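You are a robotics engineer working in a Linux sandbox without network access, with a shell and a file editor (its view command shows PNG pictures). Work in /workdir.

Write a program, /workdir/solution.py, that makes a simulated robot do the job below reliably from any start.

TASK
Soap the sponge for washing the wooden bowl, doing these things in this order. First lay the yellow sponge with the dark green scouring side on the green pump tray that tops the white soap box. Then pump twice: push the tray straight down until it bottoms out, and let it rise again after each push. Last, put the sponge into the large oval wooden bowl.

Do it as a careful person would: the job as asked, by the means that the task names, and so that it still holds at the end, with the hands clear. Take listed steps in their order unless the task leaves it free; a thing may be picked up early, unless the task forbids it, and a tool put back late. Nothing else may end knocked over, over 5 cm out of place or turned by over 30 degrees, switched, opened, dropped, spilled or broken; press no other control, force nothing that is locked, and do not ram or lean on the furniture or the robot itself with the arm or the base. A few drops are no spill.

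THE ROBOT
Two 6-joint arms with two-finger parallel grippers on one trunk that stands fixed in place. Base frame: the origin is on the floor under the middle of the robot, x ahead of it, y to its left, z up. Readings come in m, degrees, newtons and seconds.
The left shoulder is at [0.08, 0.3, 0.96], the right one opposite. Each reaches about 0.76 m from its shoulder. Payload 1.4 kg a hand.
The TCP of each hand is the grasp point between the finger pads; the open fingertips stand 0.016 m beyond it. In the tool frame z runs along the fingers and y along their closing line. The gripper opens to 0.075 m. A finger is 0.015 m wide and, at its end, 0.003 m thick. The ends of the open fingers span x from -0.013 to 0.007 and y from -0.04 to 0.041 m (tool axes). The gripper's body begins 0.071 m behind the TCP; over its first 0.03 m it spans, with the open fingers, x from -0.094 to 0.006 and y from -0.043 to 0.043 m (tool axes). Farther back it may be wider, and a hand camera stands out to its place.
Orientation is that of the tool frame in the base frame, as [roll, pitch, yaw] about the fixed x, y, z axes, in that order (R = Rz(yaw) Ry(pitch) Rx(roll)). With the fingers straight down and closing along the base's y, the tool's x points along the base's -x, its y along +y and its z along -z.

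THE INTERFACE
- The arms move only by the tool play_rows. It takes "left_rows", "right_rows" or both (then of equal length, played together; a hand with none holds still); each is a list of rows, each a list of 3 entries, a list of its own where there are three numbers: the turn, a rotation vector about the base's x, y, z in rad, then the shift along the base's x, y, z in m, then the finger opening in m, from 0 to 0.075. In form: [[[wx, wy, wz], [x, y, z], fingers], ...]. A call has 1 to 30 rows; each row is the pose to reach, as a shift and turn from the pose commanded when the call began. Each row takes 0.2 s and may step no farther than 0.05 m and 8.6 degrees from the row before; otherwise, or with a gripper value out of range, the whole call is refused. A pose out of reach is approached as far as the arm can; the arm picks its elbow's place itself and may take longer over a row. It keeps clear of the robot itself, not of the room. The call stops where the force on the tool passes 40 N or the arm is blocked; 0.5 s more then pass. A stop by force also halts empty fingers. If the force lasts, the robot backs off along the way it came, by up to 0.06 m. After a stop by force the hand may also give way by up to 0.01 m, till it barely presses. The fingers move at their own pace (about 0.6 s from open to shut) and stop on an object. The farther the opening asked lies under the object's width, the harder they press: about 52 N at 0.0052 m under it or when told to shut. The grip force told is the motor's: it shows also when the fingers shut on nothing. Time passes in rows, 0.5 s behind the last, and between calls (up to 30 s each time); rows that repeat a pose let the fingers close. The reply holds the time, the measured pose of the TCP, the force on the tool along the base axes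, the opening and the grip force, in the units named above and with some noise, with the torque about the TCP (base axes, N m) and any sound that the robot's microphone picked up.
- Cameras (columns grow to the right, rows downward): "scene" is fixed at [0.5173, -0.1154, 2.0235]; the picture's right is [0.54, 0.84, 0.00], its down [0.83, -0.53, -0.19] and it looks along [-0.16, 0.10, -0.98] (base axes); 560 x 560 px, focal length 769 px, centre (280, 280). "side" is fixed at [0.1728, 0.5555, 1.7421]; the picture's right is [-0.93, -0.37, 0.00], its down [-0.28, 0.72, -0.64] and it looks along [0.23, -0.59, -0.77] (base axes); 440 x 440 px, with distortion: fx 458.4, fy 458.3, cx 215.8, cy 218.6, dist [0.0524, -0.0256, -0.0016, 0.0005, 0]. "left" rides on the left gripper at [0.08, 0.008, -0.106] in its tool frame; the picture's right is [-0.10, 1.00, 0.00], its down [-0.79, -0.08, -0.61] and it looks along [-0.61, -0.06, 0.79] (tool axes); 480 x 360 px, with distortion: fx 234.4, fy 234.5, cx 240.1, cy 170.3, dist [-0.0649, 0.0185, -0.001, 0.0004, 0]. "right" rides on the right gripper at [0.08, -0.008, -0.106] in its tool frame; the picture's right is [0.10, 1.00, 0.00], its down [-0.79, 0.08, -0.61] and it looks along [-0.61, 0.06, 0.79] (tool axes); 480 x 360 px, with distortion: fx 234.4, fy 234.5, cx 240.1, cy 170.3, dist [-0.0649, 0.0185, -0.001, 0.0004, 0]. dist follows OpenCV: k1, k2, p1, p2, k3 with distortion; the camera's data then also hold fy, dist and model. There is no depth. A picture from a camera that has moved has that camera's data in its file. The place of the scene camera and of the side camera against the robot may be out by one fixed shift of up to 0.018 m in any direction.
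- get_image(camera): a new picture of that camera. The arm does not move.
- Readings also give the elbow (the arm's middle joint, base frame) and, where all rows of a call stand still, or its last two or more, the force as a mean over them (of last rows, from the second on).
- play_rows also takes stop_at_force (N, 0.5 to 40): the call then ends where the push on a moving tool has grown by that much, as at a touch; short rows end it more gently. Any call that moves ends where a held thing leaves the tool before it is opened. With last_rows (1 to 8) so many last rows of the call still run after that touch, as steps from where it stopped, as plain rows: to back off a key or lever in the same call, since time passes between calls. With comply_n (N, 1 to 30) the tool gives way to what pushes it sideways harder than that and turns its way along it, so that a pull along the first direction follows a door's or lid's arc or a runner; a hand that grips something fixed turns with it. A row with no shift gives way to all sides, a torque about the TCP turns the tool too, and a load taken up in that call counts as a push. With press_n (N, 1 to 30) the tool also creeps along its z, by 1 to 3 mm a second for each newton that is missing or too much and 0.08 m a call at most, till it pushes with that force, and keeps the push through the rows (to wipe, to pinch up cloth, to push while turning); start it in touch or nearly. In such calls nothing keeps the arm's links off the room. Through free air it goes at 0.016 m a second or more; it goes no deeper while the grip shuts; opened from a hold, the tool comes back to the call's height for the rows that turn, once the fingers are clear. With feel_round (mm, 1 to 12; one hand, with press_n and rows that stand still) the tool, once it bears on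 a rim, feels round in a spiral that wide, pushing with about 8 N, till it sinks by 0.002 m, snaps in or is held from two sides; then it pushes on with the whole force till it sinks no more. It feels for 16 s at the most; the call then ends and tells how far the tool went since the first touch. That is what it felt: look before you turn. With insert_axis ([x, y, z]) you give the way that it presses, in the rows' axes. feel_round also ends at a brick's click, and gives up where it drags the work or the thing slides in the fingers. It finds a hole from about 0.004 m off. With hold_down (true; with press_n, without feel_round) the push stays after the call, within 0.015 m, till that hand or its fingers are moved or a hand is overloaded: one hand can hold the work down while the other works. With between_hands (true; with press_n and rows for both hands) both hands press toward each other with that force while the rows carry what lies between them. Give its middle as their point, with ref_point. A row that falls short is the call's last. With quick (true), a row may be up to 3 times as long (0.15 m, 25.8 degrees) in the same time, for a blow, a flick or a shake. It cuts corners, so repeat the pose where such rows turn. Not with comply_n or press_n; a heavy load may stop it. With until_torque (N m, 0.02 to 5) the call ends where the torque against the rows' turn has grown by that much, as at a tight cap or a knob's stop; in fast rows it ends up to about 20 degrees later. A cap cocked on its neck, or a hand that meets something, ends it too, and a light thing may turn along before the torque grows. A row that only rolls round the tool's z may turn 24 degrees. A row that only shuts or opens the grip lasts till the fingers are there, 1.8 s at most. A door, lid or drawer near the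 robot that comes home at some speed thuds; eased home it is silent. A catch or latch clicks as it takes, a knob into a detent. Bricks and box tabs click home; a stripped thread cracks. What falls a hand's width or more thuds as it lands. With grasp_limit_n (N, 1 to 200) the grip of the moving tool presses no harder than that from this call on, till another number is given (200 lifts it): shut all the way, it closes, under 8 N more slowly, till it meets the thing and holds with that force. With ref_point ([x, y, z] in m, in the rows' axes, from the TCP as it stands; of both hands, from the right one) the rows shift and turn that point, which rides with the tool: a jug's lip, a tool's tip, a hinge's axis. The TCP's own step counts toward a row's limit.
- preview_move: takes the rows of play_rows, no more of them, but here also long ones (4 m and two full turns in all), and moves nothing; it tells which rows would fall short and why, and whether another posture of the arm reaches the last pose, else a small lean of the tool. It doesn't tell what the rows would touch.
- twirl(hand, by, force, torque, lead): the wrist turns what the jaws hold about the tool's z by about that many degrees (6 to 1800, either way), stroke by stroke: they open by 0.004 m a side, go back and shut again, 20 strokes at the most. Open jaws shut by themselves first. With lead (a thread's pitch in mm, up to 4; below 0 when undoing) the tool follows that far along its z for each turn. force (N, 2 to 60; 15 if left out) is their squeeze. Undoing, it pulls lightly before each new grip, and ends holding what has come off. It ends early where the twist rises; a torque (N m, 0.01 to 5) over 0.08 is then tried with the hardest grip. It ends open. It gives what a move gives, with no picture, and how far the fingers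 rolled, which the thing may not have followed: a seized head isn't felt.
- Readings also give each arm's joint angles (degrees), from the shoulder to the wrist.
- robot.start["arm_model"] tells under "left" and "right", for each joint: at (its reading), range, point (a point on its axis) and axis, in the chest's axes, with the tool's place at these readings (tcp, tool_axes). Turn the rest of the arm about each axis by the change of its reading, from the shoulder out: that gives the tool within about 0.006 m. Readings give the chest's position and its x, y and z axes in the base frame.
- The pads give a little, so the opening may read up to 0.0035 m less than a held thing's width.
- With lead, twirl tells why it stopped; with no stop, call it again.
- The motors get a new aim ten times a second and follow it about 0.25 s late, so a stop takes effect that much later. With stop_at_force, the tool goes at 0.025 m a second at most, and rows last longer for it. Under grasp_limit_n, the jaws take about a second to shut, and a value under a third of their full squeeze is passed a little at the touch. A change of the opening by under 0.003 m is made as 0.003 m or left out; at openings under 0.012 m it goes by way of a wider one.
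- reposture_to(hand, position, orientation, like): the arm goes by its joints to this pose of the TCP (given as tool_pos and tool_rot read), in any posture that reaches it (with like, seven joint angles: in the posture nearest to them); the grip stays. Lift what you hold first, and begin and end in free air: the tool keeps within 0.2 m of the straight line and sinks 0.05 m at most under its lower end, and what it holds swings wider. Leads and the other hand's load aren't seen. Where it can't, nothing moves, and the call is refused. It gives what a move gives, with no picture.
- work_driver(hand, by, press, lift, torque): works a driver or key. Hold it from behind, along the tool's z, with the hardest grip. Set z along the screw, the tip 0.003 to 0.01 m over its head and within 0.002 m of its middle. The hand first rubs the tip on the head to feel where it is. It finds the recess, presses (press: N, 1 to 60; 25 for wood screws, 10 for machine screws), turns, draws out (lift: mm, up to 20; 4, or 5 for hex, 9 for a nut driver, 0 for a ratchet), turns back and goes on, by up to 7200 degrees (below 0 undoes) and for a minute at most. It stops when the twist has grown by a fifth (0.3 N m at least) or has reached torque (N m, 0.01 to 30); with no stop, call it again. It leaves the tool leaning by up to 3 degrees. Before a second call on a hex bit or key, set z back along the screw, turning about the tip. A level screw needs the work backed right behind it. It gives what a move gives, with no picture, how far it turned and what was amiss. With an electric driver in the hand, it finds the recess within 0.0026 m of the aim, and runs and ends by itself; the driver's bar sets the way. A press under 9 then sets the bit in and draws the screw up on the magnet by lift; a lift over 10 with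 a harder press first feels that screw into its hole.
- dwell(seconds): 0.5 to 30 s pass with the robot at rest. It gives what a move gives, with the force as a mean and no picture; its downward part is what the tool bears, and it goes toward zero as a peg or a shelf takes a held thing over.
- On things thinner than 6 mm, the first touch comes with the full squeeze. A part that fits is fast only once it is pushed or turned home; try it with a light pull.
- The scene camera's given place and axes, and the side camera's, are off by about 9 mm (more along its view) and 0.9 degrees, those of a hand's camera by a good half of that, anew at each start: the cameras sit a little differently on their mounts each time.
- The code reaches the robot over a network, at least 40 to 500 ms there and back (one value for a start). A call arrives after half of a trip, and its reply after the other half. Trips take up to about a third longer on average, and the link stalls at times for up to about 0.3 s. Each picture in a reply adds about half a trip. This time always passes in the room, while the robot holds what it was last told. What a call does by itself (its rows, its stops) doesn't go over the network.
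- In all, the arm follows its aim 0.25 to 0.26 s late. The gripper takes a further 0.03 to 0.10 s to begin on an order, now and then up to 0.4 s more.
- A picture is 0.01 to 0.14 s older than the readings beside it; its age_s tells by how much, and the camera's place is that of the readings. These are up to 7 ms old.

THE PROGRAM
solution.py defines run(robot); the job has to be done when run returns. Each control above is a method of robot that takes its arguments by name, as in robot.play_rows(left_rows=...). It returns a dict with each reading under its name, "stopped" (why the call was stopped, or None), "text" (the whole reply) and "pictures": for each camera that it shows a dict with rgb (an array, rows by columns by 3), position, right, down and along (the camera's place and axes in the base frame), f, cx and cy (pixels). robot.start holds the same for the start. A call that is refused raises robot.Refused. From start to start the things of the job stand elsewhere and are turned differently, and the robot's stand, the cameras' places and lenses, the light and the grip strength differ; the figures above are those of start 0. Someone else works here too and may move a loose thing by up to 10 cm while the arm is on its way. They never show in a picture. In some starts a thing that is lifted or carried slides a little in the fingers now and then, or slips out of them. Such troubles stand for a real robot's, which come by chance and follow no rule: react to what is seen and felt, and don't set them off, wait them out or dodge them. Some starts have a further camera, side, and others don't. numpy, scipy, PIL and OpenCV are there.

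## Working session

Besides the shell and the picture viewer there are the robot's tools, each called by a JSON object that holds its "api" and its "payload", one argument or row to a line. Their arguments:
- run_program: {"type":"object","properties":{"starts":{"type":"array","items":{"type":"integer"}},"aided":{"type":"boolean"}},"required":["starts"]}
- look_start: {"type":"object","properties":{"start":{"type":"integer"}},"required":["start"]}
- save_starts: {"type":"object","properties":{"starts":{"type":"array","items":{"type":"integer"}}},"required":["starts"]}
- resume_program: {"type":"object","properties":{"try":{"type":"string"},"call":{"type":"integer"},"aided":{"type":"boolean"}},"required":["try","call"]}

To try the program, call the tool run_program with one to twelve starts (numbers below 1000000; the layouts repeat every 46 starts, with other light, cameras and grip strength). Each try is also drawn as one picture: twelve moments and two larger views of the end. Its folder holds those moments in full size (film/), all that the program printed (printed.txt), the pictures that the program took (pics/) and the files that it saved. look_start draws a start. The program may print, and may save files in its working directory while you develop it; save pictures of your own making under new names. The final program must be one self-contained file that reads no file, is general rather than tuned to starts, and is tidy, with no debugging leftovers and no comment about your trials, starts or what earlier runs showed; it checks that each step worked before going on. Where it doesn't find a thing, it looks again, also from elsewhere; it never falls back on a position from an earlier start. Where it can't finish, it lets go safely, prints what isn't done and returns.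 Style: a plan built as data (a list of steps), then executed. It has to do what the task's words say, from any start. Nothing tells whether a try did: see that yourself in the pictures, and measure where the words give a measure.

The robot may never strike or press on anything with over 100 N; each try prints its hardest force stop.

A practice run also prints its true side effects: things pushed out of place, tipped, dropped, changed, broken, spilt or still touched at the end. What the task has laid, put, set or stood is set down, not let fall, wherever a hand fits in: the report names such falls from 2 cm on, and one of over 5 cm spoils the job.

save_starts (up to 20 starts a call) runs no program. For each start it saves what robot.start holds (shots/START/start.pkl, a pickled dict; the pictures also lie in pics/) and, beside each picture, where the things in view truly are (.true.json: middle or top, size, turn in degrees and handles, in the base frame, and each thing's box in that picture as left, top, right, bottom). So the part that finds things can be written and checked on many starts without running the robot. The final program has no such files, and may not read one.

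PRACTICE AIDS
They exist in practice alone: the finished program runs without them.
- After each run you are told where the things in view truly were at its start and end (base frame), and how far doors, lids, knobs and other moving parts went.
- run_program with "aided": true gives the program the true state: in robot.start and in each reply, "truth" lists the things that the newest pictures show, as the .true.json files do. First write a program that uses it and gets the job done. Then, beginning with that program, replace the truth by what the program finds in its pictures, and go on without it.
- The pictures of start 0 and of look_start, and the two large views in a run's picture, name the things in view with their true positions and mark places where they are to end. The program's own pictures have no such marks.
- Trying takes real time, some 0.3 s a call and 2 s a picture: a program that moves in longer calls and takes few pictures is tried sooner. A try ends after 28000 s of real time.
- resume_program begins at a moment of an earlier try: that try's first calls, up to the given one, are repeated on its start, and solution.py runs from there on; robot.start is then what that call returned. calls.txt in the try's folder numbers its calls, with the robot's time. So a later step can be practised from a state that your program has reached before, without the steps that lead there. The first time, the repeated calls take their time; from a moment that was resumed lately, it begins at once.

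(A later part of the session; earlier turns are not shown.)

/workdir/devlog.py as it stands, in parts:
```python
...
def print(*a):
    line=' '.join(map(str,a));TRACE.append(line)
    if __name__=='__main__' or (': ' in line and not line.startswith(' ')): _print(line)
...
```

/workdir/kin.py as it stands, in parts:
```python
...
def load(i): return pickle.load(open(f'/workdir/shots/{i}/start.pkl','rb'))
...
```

```bash
cd /workdir && cat k_eyes.py; cat dump.py tail.py show.py ed.py plantest.py; ls runs | tail -22; cat runs/014_start9/trace.txt
```

```text
def looks_soaped(sighting):
    view = sighting.view
    whole = view.silhouette((sighting.skew @ sighting.pose).carry(SHAPES["sponge"])) & ~view.hidden
    red, green = view.rgb[..., 0], view.rgb[..., 1]
    pale = view.coloured(80, 175, 0.15, 0.35) & (red > 0.55 * green) & (red > 0.28 * view.white)
    return np.sum(whole & pale) > 0.7 * np.sum(whole)


def stance_of(pose):
    """A pose without its place and turn on the worktop."""
    return Pose(pose.pos * UP, turn(2, -pose.yaw) @ pose.rot)


class Eyes:
    """Takes pictures and keeps the room up to date from them."""

    def __init__(self, link, arms, room):
        self.link, self.arms, self.room = link, arms, room
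        pictures = link.state["pictures"]
        self.fixed = [camera for camera in pictures if camera not in HANDS]
        self.mount = {hand: arms[hand].reading.inverted() @ camera_pose(pictures[hand]) for hand in HANDS}
        self.mount_score = {hand: -20 * np.sum(MOUNT_SHIFTS ** 2, 1) for hand in HANDS}
        self.soaped = False

    def view(self, camera):
        picture = self.link.picture(camera)
        if camera in HANDS:
            pose = camera_pose(picture).shifted(-SAG * UP)
            view = View(picture, pose, pose @ self.mount[camera].inverted())
            if self.arms[camera]["finger_gap"] > OPEN - 0.002:
                self.mount_score[camera] += np.maximum(fingertip_fit(view), 0) ** 2
            view.pos = view.pos + view.tool.rot @ MOUNT_SHIFTS[self.mount_score[camera].argmax()]
        else:
            view = View(picture, camera_pose(picture))
        for hand, arm in self.arms.items():
            tool = view.tool if hand == camera else arm.tool
            centres, radii = arm_balls(tool, forward(hand, arm.joints)[2], arm["finger_gap"])
            view.hidden |= view.covered_by(centres, radii + (0.002 if hand == camera else 0.015))
            if arm.held is not None and view.depth(tool.pos) > 0.08:
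                view.carried |= view.silhouette((tool @ arm.held).carry(slab(SPONGE + 0.008)))
        view.hidden |= view.carried
        return view

    def sightings(self, view, thing, stances, near=None):
        if thing != "sponge":
            return sightings_in(view, thing, stances, near=near)
        dry = [] if self.soaped else [s for s in sightings_in(view, thing, stances, False, near) if not looks_soaped(s)]
        soaped = [] if near is None else soaped_sponge_near(view, near)
        if not soaped and not (dry and dry[0].merit > 0.6):
            soaped = sightings_in(view, thing, stances, True, near)
            if soaped and near is not None:
                soaped = soaped_sponge_near(view, soaped[0].pose)
        return dry + [s for s in soaped if looks_soaped(s)]

    def take_in(self, groups, views):
        """Work out the things' poses and the hands' misreadings from agreeing sightings."""
        poses, skews, _ = adjust(sum(groups.values(), []), {thing: group[0].pose for thing, group in groups.items()})
        for thing, pose in poses.items():
            known = getattr(self.room, thing)
            half_turns = 0 if known is None else np.round((known.yaw - pose.yaw) / np.pi)
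            setattr(self.room, thing, Pose(pose.pos, turn(2, np.pi * half_turns) @ pose.rot))
        for hand in HANDS:
            skew = skews.get(id(views.get(hand)))
            if skew is not None:
                shift = (skew @ views[hand].tool).pos - views[hand].tool.pos
                self.room.misread[hand] = Pose(shift + SAG * UP, skew.rot)
        if "sponge" in groups:
            self.soaped = self.soaped or any(s.merit > 0.6 and looks_soaped(s) for s in groups["sponge"])
        self.link.robot.saw(self, groups, views) #DBG

    def survey(self, things):
        """Look for the things anywhere on the worktop with all cameras; tells which were not found."""
        room = self.room
        views = {camera: self.view(camera) for camera in self.fixed + list(HANDS)}
        rests = WORKTOP + SPONGE[2] / 2 + np.array([0.0, BOX[2]])
        groups = {}
        for thing in things:
            stances = [Pose((rests[0] if thing == "sponge" else WORKTOP) * UP, np.eye(3))]
            if thing == "sponge" and room.sponge is not None:
                stances += [Pose(rests[1] * UP, np.eye(3)), Pose((WORKTOP + SPONGE[1] / 2) * UP, turn(0, np.pi / 2))]
            groups[thing] = agreeing([s for view in views.values() for s in self.sightings(view, thing, stances)])
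        on_box = False
        if groups.get("sponge") and groups["sponge"][0].pose.rot[2, 2] > 0.5 and room.box is not None:
            first = groups["sponge"][0]
            pose = adjust(groups["sponge"], {"sponge": first.pose}, STANDING + [0, 0, 0.05, 0, 0, 0])[0]["sponge"]
            on_box = np.abs(rests - pose.pos[2]).argmin()
            first.pose = Pose(np.append(pose.pos[:2], rests[on_box]), pose.rot)
        covered = on_box and not any(s.merit > 0.5 for s in groups.get("box", []))
        if covered:
            groups.pop("box", None)
        found = {thing: group for thing, group in groups.items() if group}
        if found:
            self.take_in(found, views)
        if covered and not room.sponge_on_tray():
            room.box = room.box.shifted((room.sponge.pos - room.box.pos) * [1, 1, 0])
        if np.isinf(room.front) and room.box is not None and room.sponge is not None:
            nearest, room.left = min(room.box.pos[0], room.sponge.pos[0]), max(room.box.pos[1], room.sponge.pos[1])
            room.front = np.fmin(nearest, np.fmax.reduce([front_edge(views[camera], nearest) for camera in self.fixed]) + 0.06)
        return [thing for thing in groups if thing not in found]

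    def close_up(self, thing, *cameras):
        """Look for a thing about where it was last seen; tells how far from there it lies."""
        known = getattr(self.room, thing)
        views = {camera: self.view(camera) for camera in cameras}
        found = [s for view in views.values() for s in self.sightings(view, thing, [stance_of(known)], known)]
        group = agreeing(found)
        if not group:
            self.link.robot.saw(self, {}, views, found) #DBG
            raise Setback(f"the {thing} is not to be seen where it was")
        self.take_in({thing: group}, views)
        pose = getattr(self.room, thing)
        setattr(self.room, thing, Pose(pose.pos * [1, 1, 0], turn(2, pose.yaw)) @ stance_of(known))
        return np.linalg.norm((pose.pos - known.pos)[:2])

    def glance(self, thing, hand):
        """The small shift at which a hand's camera sees the thing, or None if it is not about where it should be."""
        view, tool = self.view(hand), self.arms[hand].tool
        shift, overlap = nudge(view, SHOWN_BY[thing][-1], self.soaped, view.tool @ tool.inverted() @ getattr(self.room, thing))
        self.link.robot.glanced(self, hand, thing, view, shift, overlap) #DBG
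        return shift if overlap > (0.75 if thing == "box" else 0.45) else None

    def bowl_has_stayed(self):
        """Whether the fixed cameras still see the bowl where it was."""
        known = self.room.bowl
        try:
            if self.close_up("bowl", *self.fixed) < 0.025:
                self.room.bowl = known
                return True
        except Setback:
            pass
        return False

    def sees_sponge_in_bowl(self, hand):
        """Whether a camera sees some square centimetres of the sponge's green through the bowl's opening."""
        rim = self.room.bowl.carry(SHAPES["bowl"][SHAPES["bowl"][:, 2] > BOWL[2] - 0.001])
        for camera in [hand] + self.fixed:
            view = self.view(camera)
            green = opened(view.silhouette(rim) & view.coloured(70, 175, 0.2, 0.2) & ~view.hidden, 3)
            print("  in bowl", camera, (1e4 * green.sum() * (view.depth(self.room.bowl.pos) / view.focal[0]) ** 2).round(1)) #DBG
            if green.sum() * (view.depth(self.room.bowl.pos) / view.focal[0]) ** 2 > 6e-4:
                return True
        return False
import pickle,sys,numpy as np
np.set_printoptions(precision=3,suppress=True,linewidth=220)
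L=pickle.load(open(sys.argv[1]+'/log.pkl','rb'));a=int(sys.argv[2]);b=int(sys.argv[3]) if len(sys.argv)>3 else None
T={};n=0
for i,(name,k,r) in enumerate(L):
    if name not in('mark','start'): n+=1
    for t in r.get('truth',[]): T[t['name']]=t
    if i not in range(len(L))[a:b]: continue
    tr=(T['sponge']['centre'],T.get('soap caddy tray',{}).get('now')) if 'sponge' in T else ''
    if name=='mark': print(i,'==',*k)
    elif name=='get_image': print(i,f'#{n}','pic',k['camera'])
    elif name=='play_rows':
        h='left' if 'left_rows' in k else 'right';rows=k[h+'_rows']
        print(i,f'#{n}',h[0],len(rows),np.array(rows[-1][1]),'->',np.array(r[h+'_tool_pos']),np.delete(r[h+'_joint angles'],2).round().astype(int),'F',r[h+'_wrist_force'],'g',r[h+'_finger_gap'],r[h+'_grip_force'],*tr,(r['stopped'] or '')[:70])
import pickle,sys,numpy as np
np.set_printoptions(precision=3,suppress=True,linewidth=220)
# bowl and sponge from the last bowl plan on
for d in sys.argv[1:]:
    L=pickle.load(open('runs/'+d+'/log.pkl','rb'));tr=open('runs/'+d+'/trace.txt').read().split('\n')
    k=max(i for i,l in enumerate(tr) if l.startswith('bowl ['));print('--',d,[l for l in tr[:k] if l.startswith('fetch')][-1],tr[k],*[l for l in tr[k:] if 'release' in l or 'in bowl' in l])
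    i0=int([l for l in tr[:k] if 'saw bowl' in l][-1].split()[0]);T={};last=None
    for i,(n,kw,r) in enumerate(L):
        for t in r.get('truth',[]): T[t['name']]=t
        if i>i0 and n=='play_rows':
            h='left' if 'left_rows' in kw else 'right';cur=(T['sponge']['centre'],T['wooden dough bowl']['centre'][:2],T['wooden dough bowl']['yaw'])
            if cur!=last: print('  ',i,len(kw[h+'_rows']),np.array(r[h+'_tool_pos']),'g',r[h+'_finger_gap'],*cur,'top',T['sponge']['top_z'])
            last=cur
import pickle,sys,numpy as np,cv2
# show.py ncols run:idx,idx ...   (idx of a get_image; draws the fit that follows it)
n=int(sys.argv[1]);ims=[];H=300
for a in sys.argv[2:]:
    d,ix=a.split(':');L=pickle.load(open(f'runs/{d}/log.pkl','rb'))
    for i in map(int,ix.split(',')):
        while L[i][0]!='get_image': i+=1
        c=L[i][1]['camera'];im=np.array(L[i][2]['pictures'][c]['rgb'],np.uint8)[:,:,::-1].copy()
        j=i
        while j<len(L) and L[j][0]=='get_image': j+=1
        if j<len(L) and L[j][0]=='saw':
            for th,g in L[j][1].items():
                if th=='mis': continue
                for cam,m,p in g:
                    if cam==c: cv2.polylines(im,[p.round().astype(np.int32)],True,(255,0,255),1)
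        im=cv2.resize(im,(int(im.shape[1]*H/im.shape[0]),H),interpolation=cv2.INTER_AREA);cv2.putText(im,f'{d} {i}',(3,H-6),0,0.5,(255,0,255),1);ims.append(im)
rows=[np.hstack(ims[k:k+n]) for k in range(0,len(ims),n)];W=max(r.shape[1] for r in rows)
cv2.imwrite('view/a.png',np.vstack([np.pad(r,((0,0),(0,W-r.shape[1]),(0,0))) for r in rows]))
def sub(f,a,b):
    s=open(f).read();assert s.count(a)==1,(f,a,s.count(a));open(f,'w').write(s.replace(a,b))
def between(f,a,b,new):
    s=open(f).read();i=s.index(a);j=s.index(b,i) if b else len(s);open(f,'w').write(s[:i]+new+s[j:])
import sys,time
from kin import load,truth
exec(open('solution.py').read())
def room_of(T):
    L=Logged.__new__(Logged);L.T=T;r=Room()
    for n in('sponge','box','bowl'): setattr(r,n,L.true(n))
    r.left=max(r.box.pos[1],r.sponge.pos[1]);r.front=min(r.box.pos[0],r.sponge.pos[0],T.get('linen top drawer',{}).get('handles',[[9]])[0][0]+0.06);return r
if __name__=='__main__':
  for i in map(int,sys.argv[1:]):
    r=room_of(truth(i));t=time.time()
    tools,c=bowl_release(r,'right',HOLDS);t1=time.time();cl=bowl_release(r,'left',HOLDS)[1];t2=time.time();k=c.argmin()
    t3,c3=bowl_release(r,'right',HOLDS[k][None],60)
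    g=HOLDS.inverted()
    print(i,r.bowl.pos[:2],'cost %.1f %.1f left %.1f'%(c[k],c3[0],cl.min()),'tilt %.0f back %.0f drop %.0f'%(np.degrees(np.arcsin(g.rot[k,0,2])),-1000*g.pos[k,0],1000*bowl_drop(r.bowl.inverted()@t3[0]@HOLDS[k])),'%.1f %.1f %.1f'%(t1-t,t2-t1,time.time()-t2),'sweep',[np.round(sweep(r,h)[0],1) for h in HANDS])
011_start36
012_start12
013_start1
013_start12
013_start22
013_start27
013_start36
013_start4
013_start5
013_start6
013_start7
013_start8
014_start10
014_start11
014_start13
014_start14
014_start15
014_start16
014_start17
014_start27
014_start7
014_start9
== 1 #0 find the sponge, the soap box and the bowl
  11 saw box 0.84/0.79/0.78 d[-6 -1  0] 0° bowl 0.49/0.63/0.47 d[-2  5  0] 2° sponge 0.94/0.84/0.80/0.79 d[-2  1  0] 1°
== 13 #10 lay the sponge on the tray
fetch right 1.1 40.0 -0.013 relay left 7.5
  16 saw sponge 0.87 d[-3  4  0] 2° mis z11 [-1 -1  0]
  off [ 4.  6. 20.] 1.0
  19 saw sponge 0.88 d[-4  5  0] 1° mis z12 [-1 -1  0]
  off [0. 1. 0.] 1.0
  22 glance sponge 0.98 [-2  1  0]
  lateral -2.3
  25 before g0.1 off [-1.2  0.1  0.9] [0.417 0.016 0.926]
  26 before g7.0 off [-1.9 -0.5  1. ] [0.417 0.016 0.927]
  28 gripped r g8.0 34mm true-believed [ 6 -6 -3] top 20 at [0.417 0.015 0.934]
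  30 lifted r g8.6 33mm true-believed [ 5 -6 -3] top 19 at [0.416 0.015 0.934]
seat 10 0.5
  33 vantage r g8.4 33mm true-believed [ 0 -2 -3] top 21 at [0.346 0.126 0.994]
  34 saw NONE 
lay the sponge on the tray: the box is not to be seen where it was
  40 saw box 0.84/0.76/0.51 d[ -8 -11   0] -0° bowl 0.47 d[-4 -8  0] 0°
seat 10 0.3
  43 vantage r g8.6 33mm true-believed [ 4 -3 -6] top 20 at [0.427 0.065 1.019]
  44 saw box 0.34 d[ 2  2 -1] 2° mis z8 [-1 -1  0]
seat 11 2.7
  49 glance box 0.90 [2 3 0]
  51 release r g9.5 33mm true-believed [ 3 -1 -7] top 18 at [0.39  0.16  0.974]
  54 saw sponge 0.84 d[-1  1  1] 1° mis z12 [ 0 -2  0]
== 56 #44 pump the first time
  60 saw sponge 0.78 d[-1  4  0] -0° mis z4 [-2  1  0]
  push left tilt 20: 23.9 mm 5.0 N 0.008
  push left tilt 20: 28.6 mm 6.5 N 0.008
  69 saw sponge 1.00 d[-1  3  0] 1° mis z4 [0 1 0] S
== 71 #56 pump the second time
  73 saw sponge 1.00 d[-1  4  0] 1° mis z4 [0 1 0] S
  push left tilt 15: 24.6 mm 4.6 N 0.008
  push left tilt 15: 29.0 mm 8.2 N 0.008
  81 saw sponge 0.97 d[-2  3  0] 0° mis z6 [0 1 0] S
== 83 #65 put the sponge into the bowl
fetch right 0.5 40.0 0.0 relay right 7.5
  87 saw sponge 1.00 d[0 1 2] 0° mis z15 [-1 -1  0] S
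  off [10.  6. 24.] 2.0
  91 saw sponge 1.00 d[1 1 1] 1° mis z12 [ 0 -1  0] S
  off [2. 0. 2.] 1.0
  95 glance sponge 0.81 [-1 -1  0]
  lateral 1.1
  98 before g0.0 off [ 2.4  0.3 -0.3] [0.386 0.161 0.973]
  99 before g6.2 off [ 1.5  0.2 -0.9] [0.388 0.161 0.972]
  101 gripped r g12.1 30mm true-believed [ 1  0 -4] top 20 at [0.388 0.162 0.989]
  103 lifted r g9.5 33mm true-believed [ 2  1 -4] top 20 at [0.388 0.162 1.023]
  105 vantage r g9.5 33mm true-believed [0 5 4] top 21 at [ 0.383 -0.178  1.146]
  108 saw bowl 0.46/0.28 d[-9 -8  1] 1° mis z9 [-1 -2  2] S
bowl [0.] drop 6 [ 7. 49. 49. 37. 10.  9.]
  113 saw bowl 0.24 d[-8  1  0] 3° S
  115 release r g10.0 33mm true-believed [ 7 -3  1] top 23 at [ 0.676 -0.252  0.955]
  in bowl right 0.0
  in bowl scene 0.0
  in bowl side 0.0
put the sponge into the bowl: the sponge is not to be seen in the bowl
  131 saw box 0.84/0.81/0.77 d[-8 -2 -1] 2° bowl 0.49/0.46 d[-6  5  0] 1° sponge 0.72/0.82/0.65/0.35 d[-5  2 -1] 1° S
fetch left inf 61.0 0.026 relay left inf
sweep 2.308938261320015 right [-0.042  0.079 -0.   ] 24.99999999999999
  135 saw sponge 1.00 d[ 2  6 -1] 2° mis z14 [-1 -1  0] S
  146 saw NONE  S
put the sponge into the bowl: the sponge is not to be seen where it was
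  157 saw box 0.84/0.84 d[-8  0 -1] 1° bowl 0.50/0.43/0.25 d[-5  6  0] 2° sponge 0.67/0.84/0.74/0.68 d[-6  2  0] 1° S
fetch right 0.4 40.0 0.0 relay left 7.5
  161 saw sponge 1.00 d[-3  2  1] 0° mis z12 [-1 -1  0] S
  off [12.  4. 19.] 2.0
  164 saw sponge 1.00 d[-3  1  1] 0° mis z12 [-1 -1  0] S
  off [0. 3. 0.] 0.0
  170 glance sponge 0.87 [-1  0  0]
  lateral 0.9
  174 before g0.1 off [-0.3 -0.1 -2.2] [0.486 0.057 0.926]
  175 before g6.1 off [-1.6 -0.5 -1.3] [0.487 0.057 0.927]
  177 gripped r g10.3 30mm true-believed [ 5 -1 -4] top 19 at [0.486 0.056 0.93 ]
  179 lifted r g11.0 30mm true-believed [ 5  0 -3] top 19 at [0.486 0.056 0.959]
  181 vantage r g11.1 30mm true-believed [2 7 4] top 26 at [ 0.371 -0.179  1.137]
  184 saw bowl 0.46/0.31 d[-9 -6  1] 1° mis z7 [ 0 -2  0] S
bowl [0.] drop 6 [ 8. 49. 49. 34. 10. 10.]
  190 saw bowl 0.22 d[-7  1  0] 3° S
  192 release r g11.0 30mm true-believed [ 7 -2 -2] top 23 at [ 0.68  -0.239  0.952]
  in bowl right 0.0
  in bowl scene 0.0
  in bowl side 0.0
put the sponge into the bowl: the sponge is not to be seen in the bowl
  207 saw box 0.84/0.75/0.73 d[-6 -3  0] 1° bowl 0.48/0.46/0.43 d[-6  3  0] 1° sponge 0.69/0.81/0.76/0.69 d[-3 -1  0] 1° S
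fetch right 3.1 21.0 -0.013 relay right 9.2
  211 saw sponge 1.00 d[ 3 -1  0] 2° mis z9 [-1 -2  0] S
  off [ 6.  1. 23.] 1.0
  217 saw sponge 1.00 d[ 2 -1  0] 1° mis z9 [ 0 -3  0] S
  off [1. 0. 2.] 1.0
  220 glance sponge 0.98 [-2 -1 -1]
  lateral 2.7
  224 before g0.0 off [ 0.1 -0.8  2.3] [ 0.406 -0.118  0.926]
  225 before g4.3 off [-0.4 -0.2  3.1] [ 0.406 -0.118  0.926]
  227 gripped r g6.4 30mm true-believed [-1  1 -5] top 21 at [ 0.405 -0.118  0.932]
  229 lifted r g6.9 30mm true-believed [ 0  0 -5] top 20 at [ 0.405 -0.119  0.959]
  231 vantage r g7.0 30mm true-believed [2 7 0] top 32 at [ 0.333 -0.178  1.122]
  234 saw bowl 0.47/0.29 d[-6 -7  0] 1° mis z6 [-2 -2  2] S
bowl [0.] drop 6 [ 8. 46. 51. 35. -6. -9.]
  240 saw NONE 0.19 0.15 0.12 0.10 0.02 S
  244 vantage r g6.8 30mm true-believed [ 5  3 -2] top 37 at [ 0.361 -0.188  1.116]
  247 saw bowl 0.47/0.34 d[-8 -6  0] 1° mis z7 [-1 -2  1] S
bowl [0.] drop 5 [ 8. 46. 52. 35. -6. -8.]
  253 release r g6.8 30mm true-believed [ 8  0 -1] top 32 at [ 0.66  -0.204  0.95 ]
  in bowl right 53.6
== 260 #220 take the hands clear
Done: the sponge is soaped and lies in the bowl.
```

```bash
cd /workdir && export OMP_NUM_THREADS=1 && python dump.py runs/014_start9 109 132; echo; python dump.py runs/014_start9 186 208; echo; python dump.py runs/014_start9 248 260; cat runs/014_start9/printed.txt; python show.py 4 014_start9:115,122,192,199,253,257
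```

```text
110 #105 r 30 [ 0.287 -0.069 -0.193] -> [ 0.666 -0.251  0.97 ] [  7  48  50  37 100   9] F [-13.5, -1.1, -3.1] g 0.0326 9.5 [0.674, -0.252, 0.958] -0.0 
111 #106 r 2 [ 0.003 -0.002 -0.006] -> [ 0.669 -0.251  0.966] [  7  48  49  36 100   9] F [-10.1, -0.2, -1.4] g 0.0326 10.0 [0.676, -0.252, 0.955] -0.0 
112 #107 pic scene
113 #108 pic side
115 #110 pic right
116 #111 r 5 [0. 0. 0.] -> [ 0.671 -0.251  0.963] [  7  49  48  36 100   9] F [-0.6, 0.1, 1.0] g 0.0751 0.1 [0.673, -0.248, 0.95] -0.0 
117 #112 r 6 [-0.035  0.005  0.035] -> [ 0.637 -0.251  0.987] [  7  40  59  36 101  10] F [8.3, 1.5, 2.4] g 0.0751 0.1 [0.647, -0.25, 0.961] -0.0 
118 #113 r 25 [-0.256  0.068  0.171] -> [ 0.381 -0.181  1.167] [17  3 62 77 85  3] F [0.1, -1.0, -3.6] g 0.0751 0.0 [0.507, 0.015, 0.943] -0.0 
119 #114 r 3 [ 0.001 -0.002 -0.01 ] -> [ 0.38  -0.183  1.156] [17  3 64 77 85  3] F [1.5, 0.4, 3.0] g 0.0751 0.2 [0.507, 0.015, 0.943] -0.0 
120 #115 r 28 [ 0.118 -0.028 -0.001] -> [ 0.499 -0.21   1.158] [ 22  -3  93  33 103 -85] F [2.3, 1.4, 3.7] g 0.0751 0.1 [0.507, 0.015, 0.943] -0.0 
121 #116 pic right
122 #117 pic scene
123 #118 pic side
124 #119 r 30 [-0.247  0.002  0.03 ] -> [ 0.254 -0.21   1.183] [ 26 -20  76  85  91   0] F [0.6, 0.1, -1.5] g 0.0751 0.0 [0.507, 0.015, 0.943] -0.0 
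125 #120 r 3 [-0.011 -0.004  0.002] -> [ 0.245 -0.213  1.183] [ 26 -21  75  87  90  -1] F [0.7, -0.5, 1.0] g 0.0751 0.1 [0.507, 0.015, 0.943] -0.0 
126 #121 l 16 [ 0.053 -0.089  0.118] -> [0.244 0.203 1.189] [ 27 -20  74  87  90   3] F [-0.1, -0.6, 0.5] g 0.0751 0.0 [0.507, 0.015, 0.943] -0.0 
127 #122 l 2 [-0.004  0.007 -0.003] -> [0.244 0.204 1.187] [ 27 -20  74  87  90   3] F [0.3, -0.3, 1.6] g 0.0751 0.2 [0.507, 0.015, 0.943] -0.0 
128 #123 pic scene
129 #124 pic side
130 #125 pic left
131 #126 pic right

186 #181 r 27 [ 0.304 -0.054 -0.186] -> [ 0.669 -0.236  0.968] [  8  47  52  33 100  10] F [-5.5, -1.0, -1.5] g 0.0303 11.3 [0.676, -0.237, 0.954] -0.0 
187 #182 r 2 [ 0.005 -0.003 -0.006] -> [ 0.674 -0.238  0.964] [  8  49  49  35 100  10] F [-14.9, -1.8, -2.0] g 0.0303 10.7 [0.68, -0.238, 0.952] -0.0 
188 #183 r 1 [ 0.    -0.002 -0.003] -> [ 0.674 -0.239  0.964] [  8  49  49  35 100  10] F [-2.1, 0.8, 2.5] g 0.0303 11.0 [0.68, -0.239, 0.952] -0.0 
189 #184 pic scene
190 #185 pic side
192 #187 pic right
193 #188 r 5 [0. 0. 0.] -> [ 0.674 -0.24   0.961] [  8  49  50  34 100  10] F [-0.9, 0.0, 0.6] g 0.0751 0.0 [0.676, -0.236, 0.949] -0.0 
194 #189 r 5 [-0.035  0.004  0.035] -> [ 0.645 -0.242  0.984] [  8  41  59  34 102  10] F [6.6, 0.4, 1.0] g 0.0751 0.0 [0.656, -0.241, 0.959] -0.0 
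195 #190 r 25 [-0.275  0.056  0.163] -> [ 0.369 -0.183  1.153] [12 -7 79 65 74  7] F [1.7, 1.5, 2.4] g 0.0751 0.1 [0.369, -0.175, 1.144] -0.0 
196 #191 r 29 [ 0.141 -0.02   0.026] -> [ 0.506 -0.203  1.181] [ 22  -1  87  34 102 -83] F [-2.6, -0.5, -1.9] g 0.0751 0.0 [0.406, -0.118, 0.926] -0.0 
197 #192 pic right
198 #193 pic scene
199 #194 pic side
200 #195 r 26 [-0.266 -0.009  0.007] -> [ 0.242 -0.213  1.186] [ 27 -22  75  87  93   2] F [0.2, 0.1, -3.6] g 0.0751 0.1 [0.406, -0.118, 0.926] -0.0 
201 #196 l 21 [ 0.054 -0.091  0.123] -> [0.244 0.202 1.188] [ 28 -20  74  87  91   2] F [0.0, -1.3, -0.2] g 0.0751 0.1 [0.406, -0.118, 0.926] -0.0 
202 #197 l 3 [-0.004  0.009 -0.003] -> [0.244 0.204 1.187] [ 28 -20  74  87  91   2] F [-0.2, -1.1, 1.8] g 0.0751 0.0 [0.406, -0.118, 0.926] -0.0 
203 #198 l 2 [-0.004  0.007 -0.002] -> [0.244 0.205 1.185] [ 28 -20  74  87  91   2] F [0.8, -0.5, 2.1] g 0.0751 0.1 [0.406, -0.118, 0.926] -0.0 
204 #199 pic scene
205 #200 pic side
206 #201 pic left
207 #202 pic right

249 #244 r 23 [ 0.291 -0.009 -0.164] -> [ 0.655 -0.202  0.985] [ 8 44 54 35 83 -9] F [-4.5, 0.4, 0.2] g 0.0303 6.6 [0.656, -0.202, 0.959] -0.0 
250 #245 r 3 [ 0.003 -0.003 -0.01 ] -> [ 0.659 -0.203  0.977] [ 8 45 53 34 84 -8] F [-9.2, -0.3, -1.5] g 0.0303 7.1 [0.659, -0.203, 0.953] -0.0 
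251 #246 r 1 [-0.001 -0.001 -0.003] -> [ 0.661 -0.204  0.975] [ 8 46 51 35 83 -8] F [-8.3, 0.0, -0.7] g 0.0303 6.7 [0.661, -0.204, 0.951] -0.0 
252 #247 r 1 [-0.003 -0.    -0.001] -> [ 0.66  -0.204  0.974] [ 8 46 52 35 83 -8] F [6.9, 1.0, 3.2] g 0.0303 6.8 [0.66, -0.204, 0.95] -0.0 
253 #248 pic right
254 #249 r 5 [0. 0. 0.] -> [ 0.657 -0.205  0.969] [ 8 46 52 36 83 -8] F [1.8, 0.4, 1.3] g 0.0751 0.0 [0.66, -0.206, 0.951] -0.0 
255 #250 r 5 [-0.034 -0.011  0.035] -> [ 0.629 -0.213  0.997] [ 7 38 60 36 83 -8] F [7.4, 2.6, 0.2] g 0.0751 0.0 [0.658, -0.206, 0.951] -0.0 
256 #251 r 19 [-0.262  0.017  0.142] -> [ 0.361 -0.201  1.145] [ 8 -9 82 66 71  3] F [1.1, 1.2, 1.3] g 0.0751 0.1 [0.658, -0.206, 0.951] -0.0 
257 #252 r 3 [ 0.006  0.006 -0.006] -> [ 0.364 -0.197  1.138] [ 9 -9 84 65 72  4] F [-0.4, -1.8, 1.4] g 0.0751 0.0 [0.658, -0.206, 0.951] -0.0 
258 #253 r 28 [0.147 0.017 0.027] -> [ 0.513 -0.18   1.163] [ 25   2  88  32 105 -82] F [-2.9, -2.0, -2.6] g 0.0751 0.0 [0.658, -0.206, 0.951] -0.0 
259 #254 pic right
lay the sponge on the tray: the box is not to be seen where it was
put the sponge into the bowl: the sponge is not to be seen in the bowl
put the sponge into the bowl: the sponge is not to be seen where it was
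put the sponge into the bowl: the sponge is not to be seen in the bowl
Done: the sponge is soaped and lies in the bowl.
tray peaks [2.6, 8.0, 8.0, 2.0]
```

View /workdir/view/a.png

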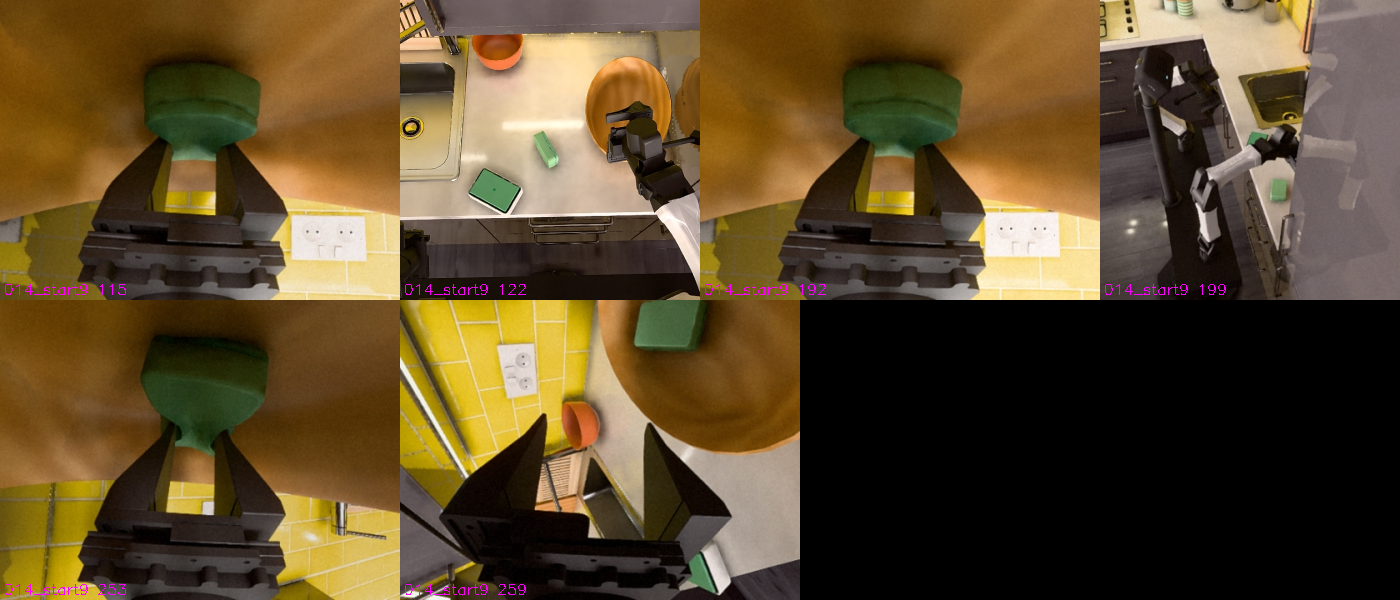

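```bash
cd /workdir && export OMP_NUM_THREADS=1 && cat > t.py <<'E'
import pickle,sys,numpy as np
from scipy.spatial.transform import Rotation as R
np.set_printoptions(precision=3,suppress=True,linewidth=220)
L=pickle.load(open('runs/014_start9/log.pkl','rb'))
for i in [111,116,117,188,193,194,195,252,254,255]:
    n,k,r=L[i];t=[t for t in r['truth'] if t['name']=='sponge']
    if not t: print(i,'none');continue
    t=t[0]
    if i==111: print(t, [t for t in r['truth'] if 'dough' in t['name']])
    rot=R.from_euler('xyz',r['right_tool_rot'],degrees=True).as_matrix();p=np.array(r['right_tool_pos'])
    print(i,'in tool',((np.array(t['centre'])-p)@rot*1000).round(),'size',t.get('size'),'yaw',t['yaw'],'top',t['top_z'],'tool y',rot[:,1],'z',rot[:,2],{k:v for k,v in t.items() if k not in('name','centre','corners','box','size','yaw','top_z')})
E
python t.py; ls runs/014_start9 runs/014_start9/film; sed -n 1,5p runs/014_start9/calls.txt
```

```text
{'name': 'sponge', 'centre': [0.676, -0.252, 0.955], 'corners': [[0.723, -0.227, 0.951], [0.636, -0.219, 0.962], [0.628, -0.275, 0.96], [0.71, -0.289, 0.954]], 'top_z': 0.978} [{'name': 'wooden dough bowl', 'centre': [0.608, -0.223, 0.962], 'size': [0.34, 0.233, 0.104], 'yaw': 170.0, 'tilt': 0, 'foot_top_z': [0.91, 1.014]}]
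runs/014_start9:
calls.txt
film
film.png
log.pkl
pics
printed.txt
solution.py
trace.txt

runs/014_start9/film:
00_0s.png
01_29s.png
02_62s.png
03_89s.png
04_113s.png
05_145s.png
06_176s.png
07_213s.png
08_265s.png
09_311s.png
10_362s.png
11_414s.png
1 5.6 s play_rows
2 6.5 s play_rows
3 7.3 s play_rows
4 12.3 s play_rows
5 13.3 s play_rowsTraceback (most recent call last):
  File "/workdir/t.py", line 11, in <module>
    print(i,'in tool',((np.array(t['centre'])-p)@rot*1000).round(),'size',t.get('size'),'yaw',t['yaw'],'top',t['top_z'],'tool y',rot[:,1],'z',rot[:,2],{k:v for k,v in t.items() if k not in('name','centre','corners','box','size','yaw','top_z')})
                                                                                              ~^^^^^^^
KeyError: 'yaw'
```

```bash
cd /workdir && export OMP_NUM_THREADS=1 && cat > t.py <<'E'
import pickle,sys,numpy as np
from scipy.spatial.transform import Rotation as R
np.set_printoptions(precision=3,suppress=True,linewidth=220)
L=pickle.load(open('runs/014_start9/log.pkl','rb'))
for i in [111,116,117,188,193,194,195,252,254,255]:
    n,k,r=L[i];t=[t for t in r['truth'] if t['name']=='sponge']
    if not t: print(i,'none');continue
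    t=t[0]
    rot=R.from_euler('xyz',r['right_tool_rot'],degrees=True).as_matrix();p=np.array(r['right_tool_pos'])-[0,0,0.01]
    print(i,'in tool',((np.array(t['centre'])-p)@rot*1000).round(),'top',t['top_z'],'tool y',rot[:,1],'z',rot[:,2],(((np.array(t['corners'])-p)@rot*1000).round().astype(int).tolist()))
E
python t.py; grep -n "" runs/014_start9/calls.txt | sed -n 100,116p
```

```text
111 in tool [-5.  0.  6.] top 0.978 tool y [ 0.116  0.993 -0.006] z [ 0.725 -0.089 -0.683] [[-32, 30, 40], [20, 28, -31], [23, -28, -31], [-30, -33, 34]]
116 in tool [1. 3. 3.] top 0.979 tool y [ 0.12   0.993 -0.005] z [ 0.726 -0.091 -0.682] [[-32, 26, 41], [30, 41, -26], [36, -18, -34], [-28, -33, 31]]
117 in tool [ 5.  2. 18.] top 0.99 tool y [ 0.127  0.992 -0.013] z [ 0.715 -0.101 -0.692] [[-32, 28, 51], [33, 36, -16], [41, -23, -16], [-24, -31, 51]]
188 in tool [-3.  0.  6.] top 0.975 tool y [0.112 0.994 0.007] z [ 0.74  -0.079 -0.668] [[-27, 34, 38], [20, 29, -33], [23, -28, -31], [-37, -29, 28]]
193 in tool [0. 4. 2.] top 0.977 tool y [0.116 0.993 0.007] z [ 0.739 -0.081 -0.669] [[-33, 30, 39], [29, 39, -30], [32, -21, -34], [-30, -29, 35]]
194 in tool [ 4.  2. 18.] top 0.986 tool y [ 0.128  0.992 -0.002] z [ 0.735 -0.096 -0.672] [[-30, 29, 54], [30, 36, -17], [38, -23, -17], [-22, -31, 54]]
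195 in tool [-1.  8.  3.] top 1.168 tool y [-0.294  0.912  0.284] z [ 0.578  0.407 -0.708] [[-34, -29, 29], [-32, 29, 44], [32, 44, -22], [30, -13, -38]]
252 in tool [10.  0.  9.] top 0.982 tool y [-0.314  0.949 -0.028] z [ 0.705  0.213 -0.676] [[-18, -31, 42], [-24, 32, 31], [38, 29, -28], [43, -30, -21]]
254 in tool [ 4. -2.  7.] top 0.98 tool y [-0.315  0.949 -0.025] z [ 0.693  0.212 -0.689] [[-36, -33, 31], [-30, 32, 35], [43, 29, -16], [37, -36, -20]]
255 in tool [ 6. -2. 46.] top 0.98 tool y [-0.31  0.95 -0.02] z [ 0.694  0.212 -0.688] [[-35, -33, 69], [-28, 32, 73], [47, 28, 22], [39, -37, 18]]
100:100 183.8 s get_image
101:101 190.8 s play_rows
102:102 191.9 s play_rows
103:103 195.8 s play_rows
104:104 196.6 s play_rows
105:105 196.7 s get_image
106:106 196.8 s get_image
107:107 197.0 s get_image
108:108 197.2 s get_image
109:109 213.0 s play_rows
110:110 219.2 s play_rows
111:111 219.3 s get_image
112:112 221.9 s play_rows
113:113 222.9 s play_rows
114:114 223.7 s play_rows
115:115 225.2 s play_rows
116:116 226.4 s play_rows
```

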